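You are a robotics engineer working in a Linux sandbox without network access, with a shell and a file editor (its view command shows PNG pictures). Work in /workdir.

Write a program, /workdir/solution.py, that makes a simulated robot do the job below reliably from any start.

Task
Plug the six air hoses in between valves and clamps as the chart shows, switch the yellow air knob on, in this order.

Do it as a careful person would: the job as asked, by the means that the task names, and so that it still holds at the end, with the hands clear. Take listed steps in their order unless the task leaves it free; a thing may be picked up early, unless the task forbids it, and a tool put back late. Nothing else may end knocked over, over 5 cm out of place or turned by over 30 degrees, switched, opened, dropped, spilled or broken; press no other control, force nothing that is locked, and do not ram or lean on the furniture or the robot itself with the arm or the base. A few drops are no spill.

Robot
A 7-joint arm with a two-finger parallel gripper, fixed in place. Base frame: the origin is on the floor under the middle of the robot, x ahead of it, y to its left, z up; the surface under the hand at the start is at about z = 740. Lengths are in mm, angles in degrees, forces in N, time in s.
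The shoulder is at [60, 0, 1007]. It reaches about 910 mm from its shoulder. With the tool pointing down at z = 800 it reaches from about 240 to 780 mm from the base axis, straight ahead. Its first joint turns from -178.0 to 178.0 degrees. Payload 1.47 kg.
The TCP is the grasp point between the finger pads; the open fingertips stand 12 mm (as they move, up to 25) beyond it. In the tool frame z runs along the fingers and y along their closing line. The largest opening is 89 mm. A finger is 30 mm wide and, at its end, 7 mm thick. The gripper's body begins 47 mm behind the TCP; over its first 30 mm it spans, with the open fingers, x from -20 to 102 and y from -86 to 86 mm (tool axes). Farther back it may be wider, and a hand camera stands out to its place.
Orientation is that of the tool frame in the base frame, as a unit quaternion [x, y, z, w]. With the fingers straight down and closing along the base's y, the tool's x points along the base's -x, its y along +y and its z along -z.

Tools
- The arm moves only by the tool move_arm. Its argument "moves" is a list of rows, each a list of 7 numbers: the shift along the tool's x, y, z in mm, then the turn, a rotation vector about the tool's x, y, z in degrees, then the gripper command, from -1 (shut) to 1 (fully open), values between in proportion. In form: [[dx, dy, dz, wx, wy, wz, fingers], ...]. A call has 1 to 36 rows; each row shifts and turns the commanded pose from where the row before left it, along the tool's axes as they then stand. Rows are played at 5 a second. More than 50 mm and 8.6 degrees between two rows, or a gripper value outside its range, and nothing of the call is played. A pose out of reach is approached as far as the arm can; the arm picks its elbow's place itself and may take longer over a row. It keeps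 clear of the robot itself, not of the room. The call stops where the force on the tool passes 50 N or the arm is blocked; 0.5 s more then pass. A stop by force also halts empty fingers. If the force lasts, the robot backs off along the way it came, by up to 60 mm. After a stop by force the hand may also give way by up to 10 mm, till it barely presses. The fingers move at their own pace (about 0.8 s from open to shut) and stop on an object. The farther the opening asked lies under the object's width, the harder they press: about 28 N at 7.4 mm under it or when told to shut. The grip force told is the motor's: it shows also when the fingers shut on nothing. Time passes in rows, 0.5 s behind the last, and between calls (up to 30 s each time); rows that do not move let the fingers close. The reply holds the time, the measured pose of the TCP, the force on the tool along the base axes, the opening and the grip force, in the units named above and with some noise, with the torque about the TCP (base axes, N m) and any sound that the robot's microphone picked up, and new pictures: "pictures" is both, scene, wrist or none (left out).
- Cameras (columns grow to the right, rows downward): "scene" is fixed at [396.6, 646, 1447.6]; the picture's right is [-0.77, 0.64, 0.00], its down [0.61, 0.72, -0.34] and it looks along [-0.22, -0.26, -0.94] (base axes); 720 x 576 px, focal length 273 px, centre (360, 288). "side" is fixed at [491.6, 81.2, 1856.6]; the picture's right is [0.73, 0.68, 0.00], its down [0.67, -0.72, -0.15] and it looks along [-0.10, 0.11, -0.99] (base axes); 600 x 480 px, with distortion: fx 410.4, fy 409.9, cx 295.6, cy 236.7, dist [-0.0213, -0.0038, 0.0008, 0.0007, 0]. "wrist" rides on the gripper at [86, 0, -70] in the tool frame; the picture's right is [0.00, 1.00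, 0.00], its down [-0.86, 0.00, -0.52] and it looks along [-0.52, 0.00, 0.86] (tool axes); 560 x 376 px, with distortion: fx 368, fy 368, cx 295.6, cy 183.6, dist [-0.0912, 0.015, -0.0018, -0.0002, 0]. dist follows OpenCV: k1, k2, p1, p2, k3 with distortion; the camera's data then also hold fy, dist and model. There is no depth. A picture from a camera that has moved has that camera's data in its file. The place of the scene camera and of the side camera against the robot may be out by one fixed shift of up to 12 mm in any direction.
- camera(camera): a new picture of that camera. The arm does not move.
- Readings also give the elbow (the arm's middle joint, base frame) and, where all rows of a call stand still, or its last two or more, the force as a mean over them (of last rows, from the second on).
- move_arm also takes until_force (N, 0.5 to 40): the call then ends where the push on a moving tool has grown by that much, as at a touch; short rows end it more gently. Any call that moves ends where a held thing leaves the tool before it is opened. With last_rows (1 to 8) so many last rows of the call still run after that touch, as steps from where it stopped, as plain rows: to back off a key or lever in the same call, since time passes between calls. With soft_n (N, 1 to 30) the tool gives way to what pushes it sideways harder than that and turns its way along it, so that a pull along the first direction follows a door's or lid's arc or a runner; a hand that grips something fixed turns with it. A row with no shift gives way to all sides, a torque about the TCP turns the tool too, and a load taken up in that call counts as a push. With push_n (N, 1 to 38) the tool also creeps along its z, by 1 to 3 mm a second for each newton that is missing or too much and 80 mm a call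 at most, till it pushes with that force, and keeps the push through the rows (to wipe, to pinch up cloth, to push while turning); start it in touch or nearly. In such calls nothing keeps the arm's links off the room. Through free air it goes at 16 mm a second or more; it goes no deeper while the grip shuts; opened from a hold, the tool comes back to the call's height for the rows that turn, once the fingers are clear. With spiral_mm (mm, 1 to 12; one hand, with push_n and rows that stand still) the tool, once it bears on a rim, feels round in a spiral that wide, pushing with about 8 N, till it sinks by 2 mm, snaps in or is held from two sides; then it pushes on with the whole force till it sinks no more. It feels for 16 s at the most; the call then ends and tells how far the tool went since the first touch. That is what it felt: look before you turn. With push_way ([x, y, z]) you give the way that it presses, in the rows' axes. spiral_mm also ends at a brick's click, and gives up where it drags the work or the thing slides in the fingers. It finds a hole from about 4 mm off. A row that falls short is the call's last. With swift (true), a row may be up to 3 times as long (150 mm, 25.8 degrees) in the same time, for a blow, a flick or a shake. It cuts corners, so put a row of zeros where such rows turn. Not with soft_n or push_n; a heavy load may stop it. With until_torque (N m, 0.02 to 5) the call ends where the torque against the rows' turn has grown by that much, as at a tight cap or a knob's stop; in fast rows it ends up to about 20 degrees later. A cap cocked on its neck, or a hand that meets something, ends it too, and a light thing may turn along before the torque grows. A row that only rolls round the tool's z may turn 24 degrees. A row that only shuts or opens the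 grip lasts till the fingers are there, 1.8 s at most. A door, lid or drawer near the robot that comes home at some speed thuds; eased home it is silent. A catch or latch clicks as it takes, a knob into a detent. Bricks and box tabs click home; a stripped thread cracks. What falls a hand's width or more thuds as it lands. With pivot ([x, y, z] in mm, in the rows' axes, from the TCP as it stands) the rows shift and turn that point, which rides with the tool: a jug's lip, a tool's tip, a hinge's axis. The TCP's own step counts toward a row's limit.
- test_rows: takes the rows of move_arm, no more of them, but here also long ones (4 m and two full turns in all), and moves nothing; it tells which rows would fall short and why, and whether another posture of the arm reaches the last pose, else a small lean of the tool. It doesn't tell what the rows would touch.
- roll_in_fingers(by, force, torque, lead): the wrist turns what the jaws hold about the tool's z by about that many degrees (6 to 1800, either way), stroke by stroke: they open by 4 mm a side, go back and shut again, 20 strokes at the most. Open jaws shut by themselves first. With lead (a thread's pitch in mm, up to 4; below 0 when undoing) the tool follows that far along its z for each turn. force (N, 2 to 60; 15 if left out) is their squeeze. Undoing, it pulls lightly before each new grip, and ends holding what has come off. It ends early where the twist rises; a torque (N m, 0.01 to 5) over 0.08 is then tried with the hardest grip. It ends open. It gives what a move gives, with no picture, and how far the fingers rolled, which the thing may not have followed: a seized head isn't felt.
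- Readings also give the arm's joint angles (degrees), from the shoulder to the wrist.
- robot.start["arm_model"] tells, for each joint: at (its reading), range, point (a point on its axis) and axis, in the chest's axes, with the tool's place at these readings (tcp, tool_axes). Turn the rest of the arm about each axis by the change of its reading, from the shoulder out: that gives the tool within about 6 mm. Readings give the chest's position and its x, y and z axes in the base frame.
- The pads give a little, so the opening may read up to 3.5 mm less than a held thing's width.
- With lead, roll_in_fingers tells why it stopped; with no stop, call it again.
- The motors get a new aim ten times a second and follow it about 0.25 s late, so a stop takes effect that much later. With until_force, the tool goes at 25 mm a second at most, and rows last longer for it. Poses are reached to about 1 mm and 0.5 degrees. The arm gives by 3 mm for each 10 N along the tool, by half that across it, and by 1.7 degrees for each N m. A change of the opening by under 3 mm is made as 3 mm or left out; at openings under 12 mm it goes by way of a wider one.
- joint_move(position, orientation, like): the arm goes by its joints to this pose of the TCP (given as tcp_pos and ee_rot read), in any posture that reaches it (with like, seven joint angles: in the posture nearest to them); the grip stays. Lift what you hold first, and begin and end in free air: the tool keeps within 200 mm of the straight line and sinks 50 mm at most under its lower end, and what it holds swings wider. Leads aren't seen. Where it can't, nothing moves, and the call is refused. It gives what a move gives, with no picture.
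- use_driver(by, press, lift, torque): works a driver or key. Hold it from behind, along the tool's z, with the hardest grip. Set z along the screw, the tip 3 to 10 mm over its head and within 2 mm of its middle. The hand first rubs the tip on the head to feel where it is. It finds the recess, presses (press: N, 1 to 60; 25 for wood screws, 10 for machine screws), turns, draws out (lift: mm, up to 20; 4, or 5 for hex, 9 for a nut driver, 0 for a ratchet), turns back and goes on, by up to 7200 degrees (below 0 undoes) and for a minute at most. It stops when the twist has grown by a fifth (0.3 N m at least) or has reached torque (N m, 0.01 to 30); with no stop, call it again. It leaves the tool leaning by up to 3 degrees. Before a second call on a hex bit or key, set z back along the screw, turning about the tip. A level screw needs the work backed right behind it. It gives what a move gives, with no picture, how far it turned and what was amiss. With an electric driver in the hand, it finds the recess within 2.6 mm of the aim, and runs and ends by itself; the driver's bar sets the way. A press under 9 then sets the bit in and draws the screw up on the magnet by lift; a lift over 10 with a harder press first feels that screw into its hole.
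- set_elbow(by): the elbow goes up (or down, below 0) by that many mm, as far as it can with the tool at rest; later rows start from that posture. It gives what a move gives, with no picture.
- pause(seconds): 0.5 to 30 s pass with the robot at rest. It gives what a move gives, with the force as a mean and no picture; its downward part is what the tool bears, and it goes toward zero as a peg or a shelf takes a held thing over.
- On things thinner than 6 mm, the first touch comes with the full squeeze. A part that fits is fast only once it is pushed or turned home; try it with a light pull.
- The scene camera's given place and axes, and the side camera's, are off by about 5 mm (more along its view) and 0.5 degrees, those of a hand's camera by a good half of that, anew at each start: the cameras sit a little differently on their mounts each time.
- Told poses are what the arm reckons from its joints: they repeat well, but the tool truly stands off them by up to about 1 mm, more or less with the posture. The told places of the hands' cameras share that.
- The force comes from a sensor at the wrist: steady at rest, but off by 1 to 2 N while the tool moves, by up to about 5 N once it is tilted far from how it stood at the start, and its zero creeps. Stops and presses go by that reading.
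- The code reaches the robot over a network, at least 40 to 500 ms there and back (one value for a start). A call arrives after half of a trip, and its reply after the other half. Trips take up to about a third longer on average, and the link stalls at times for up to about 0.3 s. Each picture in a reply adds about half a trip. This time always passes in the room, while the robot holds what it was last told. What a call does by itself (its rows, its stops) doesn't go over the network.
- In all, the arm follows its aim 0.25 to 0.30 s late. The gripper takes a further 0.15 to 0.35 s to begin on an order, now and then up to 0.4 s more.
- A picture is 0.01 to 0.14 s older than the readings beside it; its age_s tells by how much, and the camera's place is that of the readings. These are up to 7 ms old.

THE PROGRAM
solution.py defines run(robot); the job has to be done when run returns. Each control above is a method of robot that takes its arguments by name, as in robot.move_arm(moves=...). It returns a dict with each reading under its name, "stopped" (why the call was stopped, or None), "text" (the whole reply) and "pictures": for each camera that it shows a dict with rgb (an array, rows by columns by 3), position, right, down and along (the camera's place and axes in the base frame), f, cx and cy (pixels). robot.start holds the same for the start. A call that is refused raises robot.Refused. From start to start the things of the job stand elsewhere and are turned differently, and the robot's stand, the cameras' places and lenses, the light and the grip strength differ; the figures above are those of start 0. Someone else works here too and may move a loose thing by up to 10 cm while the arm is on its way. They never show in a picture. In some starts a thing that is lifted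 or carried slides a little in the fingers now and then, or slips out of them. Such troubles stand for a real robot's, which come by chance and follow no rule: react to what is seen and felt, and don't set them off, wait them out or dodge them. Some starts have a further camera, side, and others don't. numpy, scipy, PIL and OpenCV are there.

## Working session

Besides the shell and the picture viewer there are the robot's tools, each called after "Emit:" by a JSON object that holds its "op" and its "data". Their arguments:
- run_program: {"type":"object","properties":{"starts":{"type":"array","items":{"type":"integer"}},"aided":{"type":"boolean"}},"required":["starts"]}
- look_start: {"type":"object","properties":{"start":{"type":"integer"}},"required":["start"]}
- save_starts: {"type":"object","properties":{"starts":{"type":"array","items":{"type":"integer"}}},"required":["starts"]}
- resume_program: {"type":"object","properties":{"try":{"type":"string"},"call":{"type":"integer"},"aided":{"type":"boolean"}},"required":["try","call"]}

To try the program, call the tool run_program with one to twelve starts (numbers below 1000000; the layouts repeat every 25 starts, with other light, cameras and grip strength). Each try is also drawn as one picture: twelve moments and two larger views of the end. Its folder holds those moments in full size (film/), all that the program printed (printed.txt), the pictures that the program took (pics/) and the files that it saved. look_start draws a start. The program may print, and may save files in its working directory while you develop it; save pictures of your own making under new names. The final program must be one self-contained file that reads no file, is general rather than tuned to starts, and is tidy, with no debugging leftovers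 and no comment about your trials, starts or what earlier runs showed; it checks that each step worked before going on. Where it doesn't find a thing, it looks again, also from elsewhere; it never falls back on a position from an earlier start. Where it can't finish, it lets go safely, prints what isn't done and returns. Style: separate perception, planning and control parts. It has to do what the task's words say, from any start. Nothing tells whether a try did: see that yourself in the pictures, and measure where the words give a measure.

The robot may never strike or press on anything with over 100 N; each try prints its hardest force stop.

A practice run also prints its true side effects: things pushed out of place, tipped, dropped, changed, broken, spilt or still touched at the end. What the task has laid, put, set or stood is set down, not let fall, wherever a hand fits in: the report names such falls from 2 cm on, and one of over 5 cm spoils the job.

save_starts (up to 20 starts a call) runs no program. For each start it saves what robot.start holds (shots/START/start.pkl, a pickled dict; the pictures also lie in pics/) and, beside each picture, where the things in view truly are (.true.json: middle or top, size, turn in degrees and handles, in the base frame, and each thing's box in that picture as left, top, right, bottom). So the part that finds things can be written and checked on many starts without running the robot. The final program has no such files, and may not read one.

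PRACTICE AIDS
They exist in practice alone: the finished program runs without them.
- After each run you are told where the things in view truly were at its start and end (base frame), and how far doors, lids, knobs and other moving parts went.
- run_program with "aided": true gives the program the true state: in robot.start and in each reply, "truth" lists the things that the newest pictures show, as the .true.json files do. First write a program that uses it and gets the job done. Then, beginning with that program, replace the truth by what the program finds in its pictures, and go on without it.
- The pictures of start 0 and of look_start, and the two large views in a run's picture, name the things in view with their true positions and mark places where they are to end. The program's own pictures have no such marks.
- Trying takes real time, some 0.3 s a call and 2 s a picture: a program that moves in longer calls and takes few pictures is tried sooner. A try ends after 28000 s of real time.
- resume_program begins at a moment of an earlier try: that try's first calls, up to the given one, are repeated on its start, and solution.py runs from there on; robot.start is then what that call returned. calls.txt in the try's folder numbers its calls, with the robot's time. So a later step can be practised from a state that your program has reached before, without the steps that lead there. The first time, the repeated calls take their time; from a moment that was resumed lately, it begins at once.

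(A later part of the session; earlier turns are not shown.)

```bash
cd /workdir/src; cat e_plans.py
```

```text
def grip_for(slant, depth):
    """A plug as it lies in the fingers, slanting towards the camera's side.

    One corner of the fingertips reaches past the plug's axis by the depth; the other stays behind
    the collar's face, so that it clears the port.
    """
    s, c = np.sin(np.radians(slant)), np.cos(np.radians(slant))
    axis, under = np.array([s, 0, c]), np.array([-c, 0, s])
    corner = np.array([-15.0, 0, fingertip_z(PLUG_WIDTH)])
    return Plug(corner - depth * under - (3.5 - 30 * s) * axis, axis)


BENCH_GRIP = grip_for(36, 6.5)
FIRM_GRIP = grip_for(36, 11)
LOOSE_END_GRIPS = [(0.0, FIRM_GRIP), (4.0, grip_for(30, 11)), (4.0, grip_for(42, 11)),
                   (15.0, BENCH_GRIP), (25.0, grip_for(52, 11))]
OPENING = 28.0
TWIST = 7.0
LIFT = 330.0
SLACK_SPAN = 250.0
# Where a free plug hangs, by the side on which it lay: (angle from the fingers' lean, reach).
USUAL_HANGS = {1: (-71.0, 67.0), -1: (71.0, 67.0)}


def holding_pose(grip, plug, forward):
    """The tool's pose that has a plug in this grip, with the fingers leaning forward past it."""
    def axes(axis, beyond):
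        beyond = unit(beyond - (beyond @ axis) * axis)
        return np.column_stack([axis, beyond, np.cross(axis, beyond)])

    R = axes(plug.axis, forward) @ axes(grip.axis, UP).T
    return Pose(plug.centre - R @ grip.centre, R)


def crowding(take, beads):
    """How closely the open fingers pass beads on their way down; infinite if they meet one."""
    points = np.stack([take.pose.raised(height).to_local(beads[:, :3]) for height in (0, 6)])
    space = (box_distance(points, finger_boxes(take.opening)) - beads[:, 3]).min()
    return 8 * max(3.5 - space, 0) if space > 1 else np.inf


def tangle_cost(hose):
    """How badly a hose may catch on others when it is lifted by its first plug.

    It comes free best when it lies on top nearest to its bend, and the crossed leg trails. Its own
    other leg stays hooked over the lifted one if it lies across that.
    """
    own = 90.0 * (hose.hooked > 0)
    if not hose.crossed:
        return own
    middle = len(hose.line) // 2
    above = min(hose.crossed, key=lambda crossing: abs(crossing[0] - middle))[1]
    if all(clearly > 0 for _, clearly in hose.crossed):
        return own + 5.0
    held_leg = np.mean([place for place, _ in hose.crossed]) < middle
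    return own + 20.0 + 200.0 * (above < 0) + 100.0 * held_leg


@dataclass
class Take:
    """A way to take a hose and lift it."""
    hose: Hose
    pose: Pose
    opening: float
    width: float
    from_bench: bool = True
    port: tuple = None
    top: Pose = None
    posture: np.ndarray = None

    def lead_in(self, room):
        hover = backed_off(self.pose, 50).raised(15 * self.from_bench)
        return [room.above(hover.raised(30)), hover]


def plan_lift(room, take, near):
    """Add to a take where it lifts the hose, and the posture; returns its cost and last posture."""
    if not np.isfinite(room.brushing([take.pose.raised(3)], take.opening)[0]):
        return None
    u, v, _ = room.panel.to_local((take.hose.line[0] + take.hose.line.mean(axis=0)) / 2)
    heights = [LIFT] if take.from_bench else [LIFT + 170, LIFT + 80, LIFT]
    for height, inward in itertools.product(heights, (0, 60, 120)):
        over = room.place(max(u, -90), v, take.pose.p[2] + height)
        take.top = Pose(over - inward * heading(bearing(over)), take.pose.R)
        found = best_posture(room, take.lead_in(room) + [take.pose, take.pose.raised(80), take.top],
                             near)
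        if found:
            take.posture = found[1]
            return found[0] + 0.1 * inward, found[2]
    return None


def repeat_cost(hose, places):
    """What speaks against a hose that has a plug at some places, above all its first plug."""
    return sum(50 * (distance(place, plug.centre) < 25)
               for place in places for plug in hose.plugs + hose.plugs[:1])


def overhangs(room, plug):
    """Whether a plug lies so far over the bench's edge that it may droop."""
    return room.panel.to_local(plug.centre)[0] < BENCH_FRONT + 6


def plan_pick(room, ends, beads, near):
    """The best of some (cost, hose) to take by its first plug in the grip for plugging; or None."""
    options = []
    for cost, hose in ends:
        take = Take(hose, holding_pose(BENCH_GRIP, hose.plugs[0], -UP), OPENING, PLUG_WIDTH)
        cost += tangle_cost(hose) + crowding(take, beads)
        if (tangle_cost(hose) < 10 and cost < np.inf and not overhangs(room, hose.plugs[0])
                and (lift := plan_lift(room, take, near))):
            options.append((cost + lift[0], take))
    return min(options, key=lambda option: option[0])[1] if options else None


def pinch_pose(spot, towards, lean, bench):
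    """Fingers round a spot, just over the bench, leaning this way with the camera on top."""
    s, c = np.sin(np.radians(lean)), np.cos(np.radians(lean))
    x, z = c * towards + s * UP, s * towards - c * UP
    height = spot[2] - bench - 1
    inward = min(15.0, height / (2 * s + 1e-6))
    held = [inward - 15, 0, fingertip_z(PLUG_WIDTH) - (height - inward * s) / c]
    R = np.column_stack([x, np.cross(z, x), z])
    return Pose(spot - R @ held, R)


def pinch_options(room, hose, beads):
    """Ways to take a hose by its first plug or leg: (cost, take, plug if the leg were stiff)."""
    plug, bench = hose.plugs[0], room.panel.p[2] + BENCH_Z
    spots = [(50.0 * overhangs(room, plug), plug.at(-8), plug, PLUG_WIDTH)]
    for k in () if hose.on_edge else (3, 5, 7, 10, 13, 17):
        along = unit(hose.line[k - 1] - hose.line[k + 1])
        ahead = PLUG_TIP + k * HOSE_LENGTH / (len(hose.line) - 1)
        spots.append((25.0 + k, hose.line[k], Plug(hose.line[k] + ahead * along, along),
                      2 * HOSE_RADIUS))
    options = []
    for (cost, spot, stiff, width), skew, sense, lean in itertools.product(
            spots, (0, -20, 20, -35, 35), (1, -1), (0, 20, 35)):
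        take = Take(hose, pinch_pose(spot, turn(UP, skew) @ stiff.axis * sense, lean, bench),
                    width + 11 + 0.45 * abs(skew), width)
        cost += 0.6 * abs(skew) + 0.2 * lean + crowding(take, beads)
        if (lean or not skew) and cost < np.inf:
            options.append((cost, take, stiff))
    return options


def stub_hose(plug, side=1):
    """A hose of which only one plug is known."""
    return Hose((plug,), plug.at(np.linspace(-PLUG_TIP, -50, 5)), side)


def stray_options(room, plug):
    """Ways to pinch a plug that lies or stands anyhow, or its hose: (cost, take, plug)."""
    hose, options = stub_hose(plug), []
    leans = [(0, 0)] + list(itertools.product((20, 35, 50), HEADINGS[::2]))
    for (cost, station, width), (lean, angle), flip, aside in itertools.product(
            ((0, -9, PLUG_WIDTH), (25, -32, 2 * HOSE_RADIUS)), leans, (1, -1), (-9, 0, 9)):
        z = room.way(angle, lean)
        y = flip * unit(np.cross(z, plug.axis))
        R = np.column_stack([np.cross(y, z), y, z])
        pose = Pose(plug.at(station) - R @ [aside, 0, fingertip_z(width) - 6], R)
        if abs(z @ plug.axis) < 0.87 and abs(y[2]) < 0.4:
            take = Take(hose, pose, width + 12, width, from_bench=False)
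            brushed = room.brushing([pose.raised(1.5), backed_off(pose, 30)], take.opening).max()
            if np.isfinite(brushed):
                options.append((cost + 0.3 * lean + abs(aside) + brushed, take, plug))
    return options


# How a hose comes to lie when it is lowered by a plug: along that plug, and towards the other leg.
LAID_HOSE = along_line(np.array([[25.0, 0], [-100, 0], [-160, 10], [-185, 45], [-160, 80],
                                 [-100, 95], [25, 115]]), np.arange(0, 6.01, 0.1))


def laid_line(plug, side):
    angle = bearing(plug.axis)
    return plug.centre + LAID_HOSE @ [heading(angle), heading(angle + 90 * side)]


def laying_places(room, hose, half, others):
    """Where to lay a hose's first plug so that it is easy to pick: (cost, plug), best first.

    A twisted hose may swing out straight as it comes down, and needs the bench under it for that.
    """
    places, wanted = [], np.array([80, 70, 30] if hose.untwisted else [110, 110, 110])
    for u, v, off in itertools.product(range(-100, 151, 25), range(225, 551, 25),
                                       (0, 20, -20, 40, -40, 60, -60, 80, -80)):
        centre = room.place(u, half * v, LYING_Z)
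        plug = Plug(centre, heading(bearing(centre - SHOULDER) + off))
        line = laid_line(plug, hose.side)
        local = room.panel.to_local(line)
        margins = np.array([local[:, 0].min() - BENCH_FRONT + 20, local[-1, 0] - BENCH_FRONT - 30,
                            room.open_distance(line + 40 * UP).min()])
        if margins.min() < 30:
            continue
        apart = distance(line[:, None], others[:, :3]).min(axis=1, initial=100.0)
        if apart[:7].min() > 26:
            cost = (1.5 * np.sum(apart < 15) + 25 * (apart[-3:].min() < 30) + 0.15 * abs(off)
                    + 0.1 * abs(distance(centre[:2], SHOULDER[:2]) - 520)
                    + 0.2 * np.maximum(wanted - margins, 0).sum())
            overhang = BENCH_FRONT + 215 - room.panel.to_local(plug.at(-140))[0]
            cost += 0 if hose.untwisted else 0.6 * max(overhang, 0) + 2 * max(overhang - 40, 0)
            places.append((cost, plug))
    return sorted(places, key=lambda place: place[0])


def plan_laying(room, take, stiff, places, near):
    """How the hand sets down the plug of a take: (cost, poses, posture) or None.

    A hose that may hang askew is drawn sideways on the way, or its legs could stay together.
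    """
    grip = stiff.to_local(take.pose)
    drawn = 0 if take.hose.untwisted and take.width == PLUG_WIDTH else 60 * take.hose.side
    for cost, plug in places[:200:4]:
        down, pick = (holding_pose(hold, plug, -UP) for hold in (grip, BENCH_GRIP))
        if take.from_bench:
            swing = turn(UP, bearing(plug.axis) - bearing(stiff.axis))
            down = take.pose.turned(swing, stiff.centre).shifted(plug.centre - stiff.centre)
        lowest = down.to_world(hand_points(take.width, 200)[0])[:, 2].min()
        down = down.raised(room.panel.p[2] + BENCH_Z + 1 - lowest)
        over = down.shifted(drawn * np.cross(UP, plug.axis))
        way = [over.raised(LIFT), over.raised(70), down.raised(30), down]
        if room.reach_cost(way[0]) + room.reach_cost(pick) < 70 and np.isfinite(
                room.brushing([way[1], down.raised(3), pick.raised(3)], OPENING).sum()):
            found = best_posture(room, way, near)
            if found and best_posture(room, [pick, pick.raised(LIFT)], near):
                return cost + found[0], way, found[1]
    return None


def plan_fetch(room, options, beads, half, near):
    """The best of some (cost, take, plug) to lay a hose ready on one half of the bench.

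    Returns the take, and the poses and the posture for laying it down; or None.
    """
    plans, places = [], {}
    for cost, take, stiff in sorted(options, key=lambda option: option[0]):
        if plans and (len(plans) > 3 or cost > min(plan[0] for plan in plans) - 30):
            break
        lift = plan_lift(room, take, near)
        if lift is None:
            continue
        if id(take.hose) not in places:
            own = bench_beads([take.hose], take.hose.plugs)
            others = beads[distance(beads[:, None], own).min(axis=1) > 0.1]
            places[id(take.hose)] = laying_places(room, take.hose, half, others)
        laying = plan_laying(room, take, stiff, places[id(take.hose)], lift[1])
        if laying:
            plans.append((cost + lift[0] + laying[0], take, *laying[1:]))
    return min(plans, key=lambda plan: plan[0])[1:] if plans else None


def plan_nudge(room, hose, sense, near):
    """How the shut fingers push over a hose that stands on edge: (poses, posture) or None."""
    along, options = hose.plugs[0].axis, []
    aside, spot = sense * np.cross(UP, along), hose.line[len(hose.line) // 3]
    for flip, lean in itertools.product((1, -1), (0, 25)):
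        pose = pinch_pose(spot, flip * along, lean, room.panel.p[2] + BENCH_Z).raised(8)
        start, end = pose.shifted(-45 * aside), pose.shifted(65 * aside)
        way = [room.above(start.raised(80)), start, end, room.above(end.raised(80))]
        if (np.isfinite(room.brushing(densified(way), 0.0).sum())
                and (found := best_posture(room, way, near))):
            options.append((found[0] + lean, way, found[1]))
    return min(options, key=lambda option: option[0])[1:] if options else None


def bench_beads(hoses, plugs):
    return np.vstack([np.empty((0, 4))] + [hose_beads(hose.line) for hose in hoses]
                     + [plug_beads(plug) for plug in plugs])


def approach_costs(room, poses, beads=()):
    """For each pose at a plug, the cost of getting there and away again."""
    costs = room.brushing([pose.raised(2) for pose in poses], OPENING, beads)
    for k in np.nonzero(costs < 300)[0]:
        way = densified([poses[k], *room.way_out(poses[k])], 30)
        costs[k] = (max(costs[k], *room.brushing(way[1:], OPENING, beads))
                    + room.trouble_cost(poses[k])
                    + max(room.reach_cost(way[0]), room.reach_cost(way[-1])) / 2)
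    return costs


def seating_options(room, grip, port, first=None):
    """Ways to put a plug into a port, given the hose's first port if that is in: (cost, pose)."""
    plug = room.seated_plug(port)
    own = beside_hand(arch_beads(room.seated_plug(first), plug)) if first else ()
    poses = [holding_pose(grip, plug, room.way(angle)) for angle in HEADINGS]
    twisted = sum(room.brushing([pose.turned(turn(UP, angle), plug.centre).raised(2)
                                 for pose in poses], PLUG_WIDTH) for angle in (TWIST, -TWIST))
    costs = approach_costs(room, poses, own)
    return [(cost, pose) for cost, other, pose in zip(costs, twisted, poses)
            if np.isfinite(cost + other)]


def second_seatings(room, first, port, grips=LOOSE_END_GRIPS):
    """A hose's second port, and for each grip the ways to put its plug in."""
    return port, [(grip, [(cost + extra, seat)
                          for cost, seat in seating_options(room, grip, port, first)])
                  for extra, grip in grips]


def carrying_ways(room, plug, first, port):
    """Ways round a hose's first port for its second plug: {angle swept: [(cost, places)]}."""
    anchor = room.seated_plug(first)
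    ends = np.array([plug.centre, room.seated_plug(port).centre]) - anchor.centre
    start, shares, ways = bearing(ends[0]), np.linspace(0, 1, 13), {}
    short = wrapped(bearing(ends[1]) - start)
    sweeps = [sweep for sweep in (short, short - 360 * np.sign(short)) if abs(sweep) < 230]
    for sweep, out, up in itertools.product(sweeps, (0, 35, 70, -35), (55, 110, 170, 230)):
        radii = np.linspace(*np.hypot(*ends.T[:2]), len(shares)) + out * np.sin(np.pi * shares)
        if not out or 55 < radii[len(radii) // 2] <= radii.max() < 225:
            heights = np.sqrt(np.clip(SLACK_SPAN ** 2 - radii ** 2, 55 ** 2, up ** 2))
            places = [anchor.centre + radius * heading(start + share * sweep) + height * UP
                      for share, radius, height in zip(shares, radii, heights)]
            pressed = max(room.pressing(anchor, Plug(place, -UP)) for place in places)
            cost = 0.7 * pressed + 0.1 * (abs(out) + up) + 0.2 * abs(sweep)
            ways.setdefault(sweep, []).append((cost, places))
    return {sweep: sorted(found, key=lambda way: way[0])[:6] for sweep, found in ways.items()}


@dataclass(eq=False)
class Transfer:
    """A way to bring a hose's loose plug to its port."""
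    cost: float
    grip: Plug
    take: Pose
    seat: Pose
    places: list
    swivel: float
    tilt: np.ndarray
    posture: np.ndarray = None

    def carry(self):
        """Where the tool is at the places and how it is turned, as the plug comes upright."""
        left = np.linspace(1, 0, len(self.places))[:, None]
        R = (Rotation.from_rotvec(ramp(left, 0.3, 1) * self.tilt, degrees=True)
             * Rotation.from_rotvec(-left * self.swivel * UP, degrees=True)).as_matrix()
        return self.places - R @ self.seat.R @ self.grip.centre, R @ self.seat.R

    def path(self):
        return [self.take, *map(Pose, *self.carry()), self.seat]

    def within_reach(self):
        p, R = self.carry()
        return spare_reach(np.einsum("ni,nij->nj", SHOULDER - p, R)).min() > 5


def transfer_options(room, plug, first, grip, seatings, ways):
    """Transfers in one grip, in groups that differ only in their way through the air.

    The hand never passes under the hose's arch, which would wind that round it. Twisting the hose
    or turning the hand far costs extra.
    """
    inward = bearing(room.seated_plug(first).centre - plug.centre)
    own = beside_hand(room.loose_arches.get(first, arch_beads(room.seated_plug(first), plug)))
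    hinge, tilt = unit(np.cross(-UP, plug.axis)), angle_between(-UP, plug.axis)
    takes = [holding_pose(grip, plug, turn(hinge, tilt) @ heading(yaw)) for yaw in HEADINGS]
    groups = []
    for cost, take, yaw in zip(approach_costs(room, takes, own), takes, HEADINGS):
        for (extra, seat), sweep in itertools.product(seatings, ways):
            twist = wrapped(bearing(seat.R[:, 2]) - inward - sweep) - wrapped(yaw - inward)
            total = cost + extra + 0.2 * max(abs(twist) - 45, 0) + 0.1 * abs(sweep + twist)
            if np.isfinite(total):
                groups.append([Transfer(total + detour, grip, take, seat, places, sweep + twist,
                                        tilt * hinge * (tilt > 12))
                               for detour, places in ways[sweep]])
    return groups


def plan_transfer(room, plug, first, seatings, near, limit=600.0, patience=150):
    """The best transfer for a loose plug, given the port and each grip's seatings; or None."""
    port, by_grip = seatings
    ways, best = carrying_ways(room, plug, first, port), None
    groups = [group for grip, seats in by_grip
              for group in transfer_options(room, plug, first, grip, seats, ways)]
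    groups = ([option for option in group if option.within_reach()]
              for group in sorted(groups, key=lambda group: group[0].cost))
    for group in itertools.islice(filter(None, groups), patience):
        if group[0].cost + 20 > limit:
            break
        for option in group:
            brushed = room.brushing(densified(option.path(), 60)[1:-1], PLUG_WIDTH).max()
            option.cost += brushed
            if brushed < 5:
                break
        option = min(group[:group.index(option) + 1], key=lambda other: other.cost)
        path = room.way_out(option.take)[::-1] + option.path() + room.way_out(option.seat)
        found = best_posture(room, path, near) if option.cost + 20 < limit else None
        if found and option.cost + found[0] / 3 < limit:
            option.cost, option.posture = option.cost + found[0] / 3, found[1]
            best, limit = option, option.cost
    return best


@dataclass
class Placing:
    """A way to put in a hose's first plug.

    The hose comes down a little aside, so that its free plug touches open ground and is then
    dragged to where it stands.
    """
    cost: float
    ports: tuple
    seat: Pose
    aside: np.ndarray
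    landing: Plug
    posture: np.ndarray = None

    def way_in(self, room):
        over = self.seat.shifted(self.aside)
        return [room.above(over.raised(360)), over.raised(240), over.raised(70),
                self.seat.raised(50)]

    def path(self, room):
        return self.way_in(room) + [self.seat] + room.way_out(self.seat)


def landing_cost(room, spots):
    """How likely a plug that comes down at one of these spots is to be out of the hand's reach."""
    u, v, _ = room.panel.to_local(spots).T
    tall = [box for box in room.parts if box[5] > 760] + [CLAMP_ROW]
    space = np.minimum.reduce([box_distance(np.column_stack([u, v, 0 * u + 765]), tall),
                               u - BENCH_FRONT, CHART_FOOT - u])
    return 250 * ramp(space, 34, 0).mean()


def placing_for(room, ports, seat, hang):
    """The placing that goes with a way to seat the first plug and with how its hose hangs."""
    held, angle = room.seated_plug(ports[0]), bearing(seat.R[:, 2]) + hang[0]
    spots = np.array([held.centre + share * hang[1] * heading(angle + off)
                      for share in (1, 0.82, 1.18) for off in (0, -22, 22)])
    cost, off = min((0.6 * landing_cost(room, spots + 6 * heading(angle + off)) + 0.1 * abs(off)
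                     + 0.4 * landing_cost(room, spots + 30 * heading(angle + off)), off)
                    for off in (0, 45, -45, 90, -90))
    u, v, _ = room.panel.to_local(spots[0] + 6 * heading(angle + off))
    floor = 750 if box_distance(np.array([u, v, 745]), PANEL_PARTS[:1]) < 0 else BENCH_Z
    placing = Placing(cost, ports, seat, 32 * heading(angle + off),
                      Plug(room.place(u, v, floor + PLUG_TIP), -UP))
    placing.cost += (room.brushing(densified(placing.way_in(room)[1:], 50), PLUG_WIDTH).max()
                     + 0.5 * room.pressing(held, placing.landing)
                     + sum(100 * (distance(place, placing.landing.centre) < 40)
                           for place in room.tried_landings))
    return placing


def plan_placings(room, ports, grip, hangs, near):
    """The best placing for each of some ways in which the hose may hang, under the same keys."""
    seconds = {order: second_seatings(room, *order, LOOSE_END_GRIPS[:1])
               for order in (ports, ports[::-1])}
    firsts = [(cost, order, seat) for order in seconds
              for cost, seat in seating_options(room, grip, order[0])]
    best = {}
    for key, hang in hangs.items():
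        options, limit = [], 600
        for cost, order, seat in firsts:
            options.append(placing_for(room, order, seat, hang))
            options[-1].cost += cost
        for placing in sorted(options, key=lambda option: option.cost):
            found = placing.cost + 50 < limit and best_posture(room, placing.path(room), near)
            if found:
                rest = plan_transfer(room, placing.landing, placing.ports[0],
                                     seconds[placing.ports], found[2], limit - placing.cost, 30)
                if rest:
                    placing.cost, placing.posture = placing.cost + rest.cost, found[1]
                    best[key], limit = placing, placing.cost
    return best


def rated_ends(hoses, placings):
    """Each hose from either plug, with how much worse than the best it is to begin there."""
    ends = [end for hose in hoses for end in (hose, hose.reversed())]
    costs = [placings[end.side].cost + 6 * end.warp if end.side in placings else np.inf
             for end in ends]
    return [(min(cost - min(costs), 200.0), end) for cost, end in zip(costs, ends)]


def hiding_place(room, port):
    """Where the loose plug of a port's hose would be hardest to see."""
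    spots = [room.seated_plug(port).centre + 95 * heading(angle) - 25 * UP for angle in HEADINGS]
    return Plug(max(spots, key=lambda spot: landing_cost(
        room, spot + np.array([30 * heading(angle) for angle in HEADINGS]))), -UP)


def plan_replugging(room, ports, first, near):
    """How to pull out a hose's first plug and place it anew, turned: (take, placing) or None."""
    plug, arch = room.seated_plug(first), room.loose_arches[first]
    poses = [holding_pose(FIRM_GRIP, plug, room.way(angle)) for angle in HEADINGS]
    costs, loose = approach_costs(room, poses, beside_hand(arch[::-1])), arch[-1, :3] - plug.centre
    takes = {}
    for k in np.argsort(costs)[:np.isfinite(costs).sum()]:
        take = Take(stub_hose(plug), poses[k], OPENING, PLUG_WIDTH, False, first)
        if len(takes) < 4 and plan_lift(room, take, near):
            takes[k] = take
    hangs = {k: (bearing(loose) - bearing(poses[k].R[:, 2]), np.clip(np.hypot(*loose[:2]), 66, 120))
             for k in takes}
    emptied = copy.deepcopy(room)
    emptied.unseat(first)
    placings = plan_placings(emptied, ports, FIRM_GRIP, hangs, near)
    best = min(placings, key=lambda k: costs[k] + placings[k].cost, default=None)
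    return None if best is None else (takes[best], placings[best])


def plan_order(chart):
    """The pairs of ports by the hoses' names, in an order that keeps the later ports within reach.

    The middle clamp comes first, and a blue hose before the longer red one that arches past it.
    """
    links = sorted(chart.items(), key=lambda link: (abs(CLAMPS[link[1]]), -CLAMPS[link[1]]))
    return {f"the {colour} hose {valve}-{clamp}": ((valve, colour), (clamp, colour))
            for group in (links[:2], links[2:]) for colour in ("blue", "red")
            for valve, clamp in group}


def plan_exits(room, pose, opening):
    """Ways from a plug into open air that differ in where they rise, the clearest first."""
    exits = []
    for back, aside in itertools.product((70, 120, 170), (0, 40, -40)):
        out = backed_off(pose, back).shifted(aside * pose.R[:, 1])
        way = [backed_off(pose, 40), out, room.above(out)]
        cost = (room.brushing(densified(way, 45), opening).max() + room.reach_cost(out) / 2
                + 0.3 * (back + abs(aside)))
        exits.append((cost, way))
    return [way for cost, way in sorted(exits, key=lambda way: way[0]) if np.isfinite(cost)]


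def plan_knob(room, angle, goal, near):
    """How to turn the knob from an angle to another: (way in, poses, posture) or None."""
    top, options, best, limit = room.panel.to_world(KNOB), [], None, np.inf
    room = copy.copy(room)
    room.parts = PANEL_PARTS
    turns = np.linspace(0, goal - angle + 3 * np.sign(goal - angle), 8)
    for flip, lean, roll in itertools.product((0, 180), (0, 15, 30, 45, 60, 70), (0, 180)):
        hold = pinch_pose(top - 7 * UP, room.way(angle + flip), lean, top[2] - 17)
        hold = hold.turned(turn(hold.R[:, 2], roll), hold.p)
        poses = [hold.turned(turn(UP, part), top) for part in turns]
        options.append((room.brushing(poses, OPENING).max() + 0.5 * lean
                        + room.trouble_cost(hold), poses))
    for cost, poses in sorted(options, key=lambda option: option[0]):
        if cost + 20 >= limit:
            break
        ways = [plan_exits(room, pose, OPENING) for pose in (poses[0], poses[-1])]
        path = ways[0][0][::-1] + poses + ways[1][0] if all(ways) else None
        if found := path and best_posture(room, path, near):
            cost += found[0] + room.brushing(densified(path), OPENING).max()
            if cost < limit:
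                best, limit = (path[:3], poses, found[1]), cost
    return best
```

```bash
cd /workdir/src; cat g_job.py
```

```text
# =================================================================================================
# The job
# =================================================================================================

MOST_TRIES = 14
SURE = 0.72


class Job:
    """The steps of the job, and what is known of how far it has come."""

    def __init__(self, robot):
        self.arm = Arm(robot)
        self.overviews = {name: View(picture) for name, picture in robot.start["pictures"].items()}
        self.room = None
        self.last_seen, self.laid, self.missed = {}, [], []
        self.placings = {}
        self.failures = Counter()
        self.hoses, self.air = {}, OFF

    def look_from(self, poses):
        """A picture from the easiest of some (penalty, pose), or None if none can be reached."""
        for posture in best_viewpoints(self.room, poses, self.arm.joints)[:3]:
            try:
                self.arm.travel_to(self.room, posture)
            except Refusal:
                continue
            if self.arm.opening < FULL_GAP:
                self.arm.set_fingers(FULL_GAP)
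            return self.arm.look()
        return None

    def look_down_at(self, u, v, z, reach, rolls):
        """A picture from above of a place in the panel's frame, turned by one of the rolls."""
        room = self.room
        return self.look_from([
            (tilt + 10 * k, looking_pose(room.place(u, v, z), room.way(0, tilt), reach,
                                         room.way(roll)))
            for k, roll in enumerate(rolls) for tilt in (0, 10, 20, 30)])

    def find_panel(self):
        """Find the panel, and learn from it how the wrist camera is set."""
        guesses = sorted(map(guess_panel, self.overviews.values()), key=lambda guess: -guess[0])
        sweep = [panel_frame(*(500 * heading(angle)), angle) for angle in (0, 45, -45)]
        for guess in [frame for _, frame in guesses] + sweep:
            room = self.room = Room(guess)
            views = [self.look_down_at(20, 0, 790, 380, (-60, 60, -120, 120))]
            if views[0] is None:
                continue
            guess = guess_panel(views[0])[1]
            if len(find_rings(views[0], guess)) < 6:
                continue
            room.panel = fit_panel(views, guess)[0]
            self.arm.white = plate_white(views[0], room.panel)
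            for side in (1, -1):
                views.append(self.look_from([
                    (abs(angle - 90) / 3, looking_pose(room.place(10, 0, 790), room.way(
                        -side * angle, 25), 250, room.way(-side * angle)))
                    for angle in (45, 60, 75, 90)]))
            room.panel, self.arm.mount = fit_panel([view for view in views if view], room.panel)
            self.arm.panel = room.panel
            return
        raise Setback("the panel was not found")

    def find_chart(self):
        """Read from the chart behind the panel which clamp each valve feeds."""
        room = self.room
        for v, reach in ((130, 430), (40, 480), (220, 480), (130, 370)):
            view = self.look_from([
                (0, looking_pose(room.place(250, v, 880), room.way(0, tilt), reach, sense * UP))
                for sense in (1, -1) for tilt in (45, 55)])
            if view and (chart := read_chart(view, room.panel)):
                return chart
        raise Setback("the chart could not be read")

    def half_of(self, colour):
        """On which side of the panel (1 or -1 along v) the hoses of a colour belong."""
        def tint(side):
            area = level_grid(self.room.panel, np.arange(-200.0, 150, 3),
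                              side * np.arange(210.0, 480, 3), LYING_Z)
            return sum(view.sample(view.maps[colour], area).sum()
                       for view in self.overviews.values())

        return max((1, -1), key=tint)

    def loose_hoses(self, colour):
        """How many hoses of a colour are in no port."""
        started = [*self.room.loose_arches, *(ports[0] for ports in self.room.arches)]
        return len(VALVES) - sum(tint == colour for _, tint in started)

    def survey_bench(self, colour):
        """Look for the hoses of a colour beside the panel; returns them and all plugs seen.

        The looks go to where hoses were last, to plugs whose hose is not yet traced, and further.
        """
        room, half = self.room, self.half_of(colour)
        usual = [room.place(u, half * v, LYING_Z) for u, v in (
            (0, 340), (-40, 445), (-130, 355), (130, 355), (0, 255), (0, 535), (0, -340))]
        hoses, plugs, views, seen = [], [], [], []
        while len(hoses) < min(self.loose_hoses(colour), len(VALVES) if len(seen) < 4 else 1):
            odd = [plug.at(-70) for plug in plugs if not any(plug in hose.plugs for hose in hoses)]
            spots = [spot for spot in odd + self.last_seen.get(colour, []) + usual
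                     if all(distance(spot, other) > 55 for other in seen)]
            if not spots:
                break
            seen.append(spots[0])
            u, v, _ = room.panel.to_local(spots[0])
            outward = 1 if v > 0 else -1
            if view := self.look_down_at(u, v - 65 * outward, LYING_Z, 460,
                                         -outward * np.array([90, 70, 110])):
                views.append(view)
                hoses, plugs = find_hoses(views, colour, room.panel)
        return hoses, plugs

    def remember(self, colour, lines):
        """Aim the next looks for a colour's hoses at these lines: at all, then at each."""
        self.last_seen[colour] = [(points.min(axis=0) + points.max(axis=0)) / 2
                                  for points in ([np.vstack(lines), *lines] if lines else [])]

    def look_round(self, place, views, reach=410):
        """Add to some pictures of a place one from another side."""
        view = self.look_from(side_views(self.room, place, views, reach))
        if not (view or views):
            raise Setback("the camera cannot get a view of the panel")
        return views + [view] if view else views

    def survey_panel(self, height):
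        views = []
        for _ in range(3):
            views = self.look_round(self.room.place(20, 0, height), views, 440)
        return views

    def find_strays(self, colour, hoses):
        """The loose plugs of a colour on and near the panel that belong to none of these hoses."""
        room, known = self.room, bench_beads([], [plug for hose in hoses for plug in hose.plugs])
        plugs = find_loose_plugs(self.survey_panel(800), colour, room.panel, room.seated,
                                 (BENCH_FRONT, 270, -215, 215, 700, 1000))
        return [plug for sureness, plug in plugs
                if sureness > SURE and distance(known[:, :3], plug.centre).min(initial=99) > 12]

    def fetch_stray(self, colour, strays, hoses, plugs):
        """Lay a hose where it can be picked, by one of some plugs; tell if one did."""
        options = [(cost + repeat_cost(take.hose, self.missed) / 5, take, plug)
                   for stray in strays[:4] for cost, take, plug in stray_options(self.room, stray)]
        return self.fetch(colour, options, hoses, plugs)

    def grasp(self, colour, take):
        """Take hold of a hose and lift it; returns its first plug in the tool's frame."""
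        arm, room, plug, pose = self.arm, self.room, take.hose.plugs[0], take.pose
        arm.travel_to(room, take.posture)
        arm.set_fingers(take.opening)
        arm.go(take.lead_in(room)[-1])
        if take.from_bench and take.width == PLUG_WIDTH:
            seen, fit = fit_plug([arm.look()], colour, plug, room.panel, (0.02, 0.02, 5, 0.01, 1))
            if fit < 0.55 or distance(seen.centre, plug.centre) > 8:
                raise Setback("the hose is not where it was seen")
            swing = turn(UP, bearing(seen.axis) - bearing(plug.axis))
            pose = pose.turned(swing, plug.centre).shifted((seen.centre - plug.centre) * [1, 1, 0])
            plug = seen
        try:
            if take.from_bench:
                plug = Plug(plug.centre + arm.settle_on_bench(pose) * UP, plug.axis)
            else:
                arm.reach_round(pose)
            arm.shut_on(take.width)
        except Setback:
            self.missed.append(plug.centre)
            raise
        held = plug.to_local(arm.pose)
        if take.port:
            arm.pull_out(plug.centre)
            room.unseat(take.port)
        if take.from_bench:
            arm.go(pose.raised(60), take.top, step=22)
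        else:
            arm.creep(pose.raised(80), take.top)
        return held

    def set_down(self, way, opening):
        """Lower the held hose through some poses, and let go of it near the last one."""
        arm = self.arm
        arm.go(*way[:-1], step=22)
        arm.feel(way[-1].raised(-4), 3, step=3.5)
        arm.set_fingers(opening)
        arm.go(self.room.above(arm.pose.raised(90)))

    def fetch(self, colour, options, hoses, plugs):
        """Lay a hose where it can be picked, by one of some ways to take it; tell if one did."""
        plan = plan_fetch(self.room, options, bench_beads(hoses, plugs), self.half_of(colour),
                          self.arm.joints)
        if plan:
            take, way, posture = plan
            self.remember(colour, [hose.line for hose in hoses])
            held = self.grasp(colour, take)
            self.arm.travel_to(self.room, posture, held)
            self.set_down(way, take.width + 14)
            laid = held.to_world(way[-1])
            self.laid.append(laid.centre)
            self.remember(colour, [laid_line(laid, take.hose.side)]
                          + [hose.line for hose in hoses if hose is not take.hose])
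        return plan is not None

    def nudge(self, colour, hoses, sense):
        """Push a hose aside, where the fingers fit round none."""
        for hose, way in itertools.product(hoses, (sense, -sense)):
            if plan := plan_nudge(self.room, hose, way, self.arm.joints):
                (_, start, end, out), posture = plan
                self.arm.travel_to(self.room, posture)
                self.arm.set_fingers(0.0)
                self.arm.go(start.raised(30))
                self.arm.creep(start, end)
                self.arm.go(out)
                return
        raise Setback(f"no {colour} hose " + ("can be taken" if hoses else "was found"))

    def choose_take(self, colour, placings):
        """A way to pick a hose for plugging, once one has been moved to allow it where need be."""
        room = self.room
        for moved in range(6):
            hoses, plugs = self.survey_bench(colour)
            if len(hoses) < self.loose_hoses(colour):
                strays = self.find_strays(colour, hoses) or ([] if hoses or moved > 1 else plugs)
                if self.fetch_stray(colour, strays, hoses, plugs):
                    continue
            beads = bench_beads(hoses, plugs)
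            ends = [(cost + repeat_cost(end, self.missed) / 2, end)
                    for cost, end in rated_ends(hoses, placings)]
            suited = [(cost + 80 * (not end.untwisted), end) for cost, end in ends
                      if end.side in placings]
            suited = [(cost, end) for cost, end in suited if cost < 15 + 25 * moved]
            if not hoses:
                suited = [(0.0, stub_hose(plug, side)) for plug in plugs for side in placings]
            if take := plan_pick(room, suited, beads, self.arm.joints):
                self.remember(colour, [hose.line for hose in hoses
                                       if take.hose.plugs[0] not in hose.plugs])
                return take
            options = [(cost * end.untwisted + extra + tangle_cost(end)
                        + repeat_cost(end, self.laid + self.missed), take, stiff)
                       for cost, end in ends
                       for extra, take, stiff in pinch_options(room, end, beads)]
            if not (self.fetch(colour, options, hoses, plugs) or hoses and self.fetch_stray(
                    colour, self.find_strays(colour, []), hoses, plugs)):
                self.nudge(colour, hoses, (-1) ** moved)
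        raise Setback(f"no {colour} hose came to lie so that it can be picked")

    def seat_plug(self, colour, port, grip, seat):
        """Put the plug that is held over its port into it."""
        arm, room = self.arm, self.room
        seen, fit = fit_held_plug(arm.look(), colour, grip, room.panel)
        if fit < 0.5:
            raise Setback("the plug does not lie well in the fingers")
        home = room.seated_plug(port)
        seat = holding_pose(seen, home, leaning(seat))
        seat = arm.enter_port(seat, home.centre)
        snapped = arm.push_home(seat, home.centre)
        deep = arm.pose.p[2] - seat.p[2] < 2
        arm.ease()
        if deep and not snapped and arm.resists(seat.R[:, 1]):
            arm.set_fingers(OPENING)
            seat = holding_pose(FIRM_GRIP, home, leaning(seat))
            arm.reach_round(seat.raised(5))
            arm.shut_on(PLUG_WIDTH)
            snapped = arm.push_home(seat, home.centre)
            arm.ease()
        if not (snapped or deep and arm.resists(UP)):
            raise Setback("the plug did not go home")

    def withdraw(self):
        """Let go and get into open air, by another way if the hand catches on a hose."""
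        arm = self.arm
        arm.set_fingers(max(arm.opening, OPENING))
        if self.room.air_around(arm.joints) > 0:
            return
        start = arm.pose
        for way in plan_exits(self.room, start, arm.opening)[:5]:
            try:
                return arm.creep(*way)
            except Setback:
                passed = [pose for pose in way[:-1] if pose.p[2] < arm.pose.p[2] - 5]
                arm.play(passed[::-1] or way[:1], step=15)
        arm.play([self.room.above(arm.pose.raised(30))], step=15)

    def place(self, colour, take, placing):
        """Take a hose and put its first plug in; if that fails, lay it back on the bench."""
        arm, room = self.arm, self.room
        grip = pinched(self.grasp(colour, take))
        way, first = placing.way_in(room), placing.ports[0]
        try:
            found = best_posture(room, placing.path(room), arm.joints)
            arm.travel_to(room, found[1] if found else placing.posture, grip)
            arm.go(way[1], step=22)
            arm.wait(2)
            arm.go(*way[2:], step=12)
            self.seat_plug(colour, first, grip, placing.seat)
        except Setback:
            if arm.holding and take.from_bench:
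                arm.creep(arm.pose.raised(20), *(pose for pose in way[::-1]
                                                 if pose.p[2] > arm.pose.p[2] + 20))
                if back := best_posture(room, [take.top, take.pose], arm.joints):
                    arm.travel_to(room, back[1], grip)
                    self.set_down([take.pose.raised(30), take.pose], OPENING)
            raise
        room.seat_first(first, placing.landing)
        self.withdraw()

    def plug_in_first(self, colour, ports):
        """Take a hose from the bench and plug it into one of its two ports."""
        state = (ports, frozenset(self.room.seated))
        if state not in self.placings:
            self.placings[state] = plan_placings(self.room, ports, BENCH_GRIP, USUAL_HANGS,
                                                 self.arm.joints)
        if not self.placings[state]:
            raise DeadEnd("the ports cannot be reached")
        take = self.choose_take(colour, self.placings[state])
        self.place(colour, take, self.placings[state][take.hose.side])

    def replug(self, colour, ports, first):
        """Put a hose's first plug in anew, so that the other comes to stand elsewhere."""
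        plan = plan_replugging(self.room, ports, first, self.arm.joints)
        if plan is None:
            raise Setback("the hose cannot be taken out again")
        self.place(colour, *plan)
        self.room.tried_landings.append(plan[1].landing.centre)

    def find_loose_end(self, colour, first):
        """The free plug of the hose in a port, that hose's line if it shows, and the pictures."""
        room, (u, v, _), fixed = self.room, PORTS[first], self.room.seated_plug(first)
        likely = room.loose_arches[first][-1, :3] - PLUG_TIP * UP
        views = self.look_round(likely, self.look_round(likely, []))
        for reach in (190, 250, 320):
            views = self.look_round(likely, views, 410 + max(reach - 210, 0))
            zone = (u - reach, u + reach, v - reach, v + reach, 700, 1000)
            found = find_loose_plugs(views, colour, room.panel, room.seated, zone)
            for _, plug in found:
                line = trace_arch(views, colour, fixed, plug, arch_beads(fixed, plug)[:, :3])
                if line is not None:
                    return plug, line, views
        for sureness, plug in found:
            if sureness > SURE and plug.axis[2] < -0.4:
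                return plug, None, views
        hidden = arch_beads(fixed, hiding_place(room, first))
        room.loose_arches[first] = np.vstack([room.loose_arches[first], hidden[OWN_LEG:]])
        raise DeadEnd("the loose plug was not found")

    def plug_in_second(self, colour, first, port, limit):
        """Take the free plug of a begun hose and put it in; if that fails, carry it back."""
        arm, room = self.arm, self.room
        plug, line, views = self.find_loose_end(colour, first)
        room.seat_first(first, plug, line)
        seatings = second_seatings(room, first, port)
        plan = plan_transfer(room, plug, first, seatings, arm.joints, limit)
        if plan is None:
            raise DeadEnd("the loose plug stands where it cannot be taken")
        arm.travel_to(room, plan.posture)
        arm.set_fingers(OPENING)
        arm.go(backed_off(plan.take), step=25)
        plug, fit = fit_plug(views + [arm.look()], colour, plug, room.panel)
        if fit < 0.55:
            raise Setback("the loose plug is not where it was seen")
        take, carry = holding_pose(plan.grip, plug, plan.take.R[:, 2]), plan.path()[1:-1]
        arm.reach_round(take)
        arm.shut_on(PLUG_WIDTH)
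        grip = pinched(plug.to_local(arm.pose))
        try:
            arm.creep(*carry, plan.seat.raised(50))
            self.seat_plug(colour, port, grip, plan.seat)
        except Setback:
            if arm.holding:
                reached = np.argmin([distance(pose.p, arm.pose.p) for pose in carry])
                arm.play([arm.pose.raised(25), *carry[reached::-1]], step=15, spin=6)
                arm.feel(take.raised(-4), 3, step=3.5)
            raise
        room.seat_second(first, port)
        self.withdraw()

    def recover(self):
        """Set down what the hand may still hold, and get clear."""
        arm = self.arm
        if arm.holding:
            arm.feel(arm.pose.raised(BENCH_Z - arm.pose.p[2]), 3, step=5)
        self.withdraw()

    def attempt(self, name, step, *arguments):
        """Try a step; after a setback get clear, or give up if it has failed too often."""
        try:
            return step(*arguments)
        except Setback as setback:
            print(f"Setback at {name}: {setback}")
            self.failures[name] += 1
            self.room.troubles.append(self.arm.pose)
            self.recover()
            if self.failures[name] >= MOST_TRIES:
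                raise
            return setback

    def connect(self, name, ports):
        """Take a hose's next step, and start it anew if its second plug will not go in."""
        room, colour = self.room, ports[0][1]
        if not room.seated.intersection(ports):
            setback = self.attempt(name, self.plug_in_first, colour, ports)
            if isinstance(setback, DeadEnd):
                raise setback
            return
        first, second = sorted(ports, key=room.seated.__contains__, reverse=True)
        for _ in range(3):
            setback = self.attempt(name, self.plug_in_second, colour, first, second,
                                   320 + 50 * self.failures[name])
            if setback is None or second in room.seated:
                return
            if isinstance(setback, DeadEnd):
                break
        self.attempt(name, self.replug, colour, ports, first)

    def inspect_panel(self):
        """Look whether all plugs are still in, and how the finished hoses arch."""
        room, views = self.room, self.survey_panel(840)
        gone = [port for port in sorted(room.seated)
                if any(shows_no_plug(view, room.seated_plug(port)) for view in views)]
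        for port in gone:
            room.unseat(port)
        for ports, beads in room.arches.items():
            line = trace_arch(views, ports[0][1], *map(room.seated_plug, ports), beads[:, :3])
            if line is not None:
                room.arches[ports] = loose_beads(line, 8)
        if gone:
            raise Setback(f"no plug shows in {gone}")

    def read_knob(self):
        for u, v in ((0, 0), (-50, -50), (50, -50), (-50, 50), (0, -90)):
            view = self.look_down_at(KNOB[0] + u, KNOB[1] + v, KNOB[2], 300, (90, 45, 135, 180))
            angle = knob_angle(view, self.room.panel) if view else None
            if angle is not None:
                return angle
        raise Setback("the knob was not seen")

    def switch_air(self, goal):
        """Turn the air knob to on or off, and see that its mark points there."""
        arm, room = self.arm, self.room
        self.air = self.read_knob()
        if self.air == goal:
            return
        plan = plan_knob(room, self.air, goal, arm.joints)
        if plan is None:
            raise Setback("the knob cannot be reached")
        way, poses, posture = plan
        arm.travel_to(room, posture)
        arm.set_fingers(OPENING)
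        arm.creep(*way[1:])
        arm.reach_round(poses[0])
        self.air = None
        arm.shut_on(KNOB_WIDTH)
        arm.play(poses[1:], spin=3, until_torque=0.8)
        self.withdraw()
        self.air = self.read_knob()
        if self.air != goal:
            raise Setback("the knob did not turn all the way")

    def open_hoses(self):
        """The hoses that are not in yet, one that has been begun first."""
        seated = self.room.seated if self.room else set()
        return sorted((name for name, ports in self.hoses.items() if not seated.issuperset(ports)),
                      key=lambda name: seated.isdisjoint(self.hoses[name]))

    def do(self):
        """Plug in the hoses, only ever with the air off; then switch it on."""
        self.find_panel()
        self.hoses = plan_order(self.find_chart())
        while (names := self.open_hoses()) or self.air != ON:
            if names and self.air == OFF:
                self.connect(names[0], self.hoses[names[0]])
            else:
                self.attempt("the air knob", self.switch_air, OFF if names else ON)
            if self.arm.heard("pop") or not self.room.loose_arches:
                self.attempt("the check", self.inspect_panel)


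def run(robot):
    job = Job(robot)
    try:
        job.do()
        print("Done: six hoses are plugged in and the air is on.")
    except Setback as setback:
        undone = job.open_hoses() if job.hoses else ["all six hoses"]
        undone += ["the air knob"] * (job.air != ON)
        print(f"Gave up, as {setback}. Not done: {', '.join(undone) or 'the last check'}.")
```

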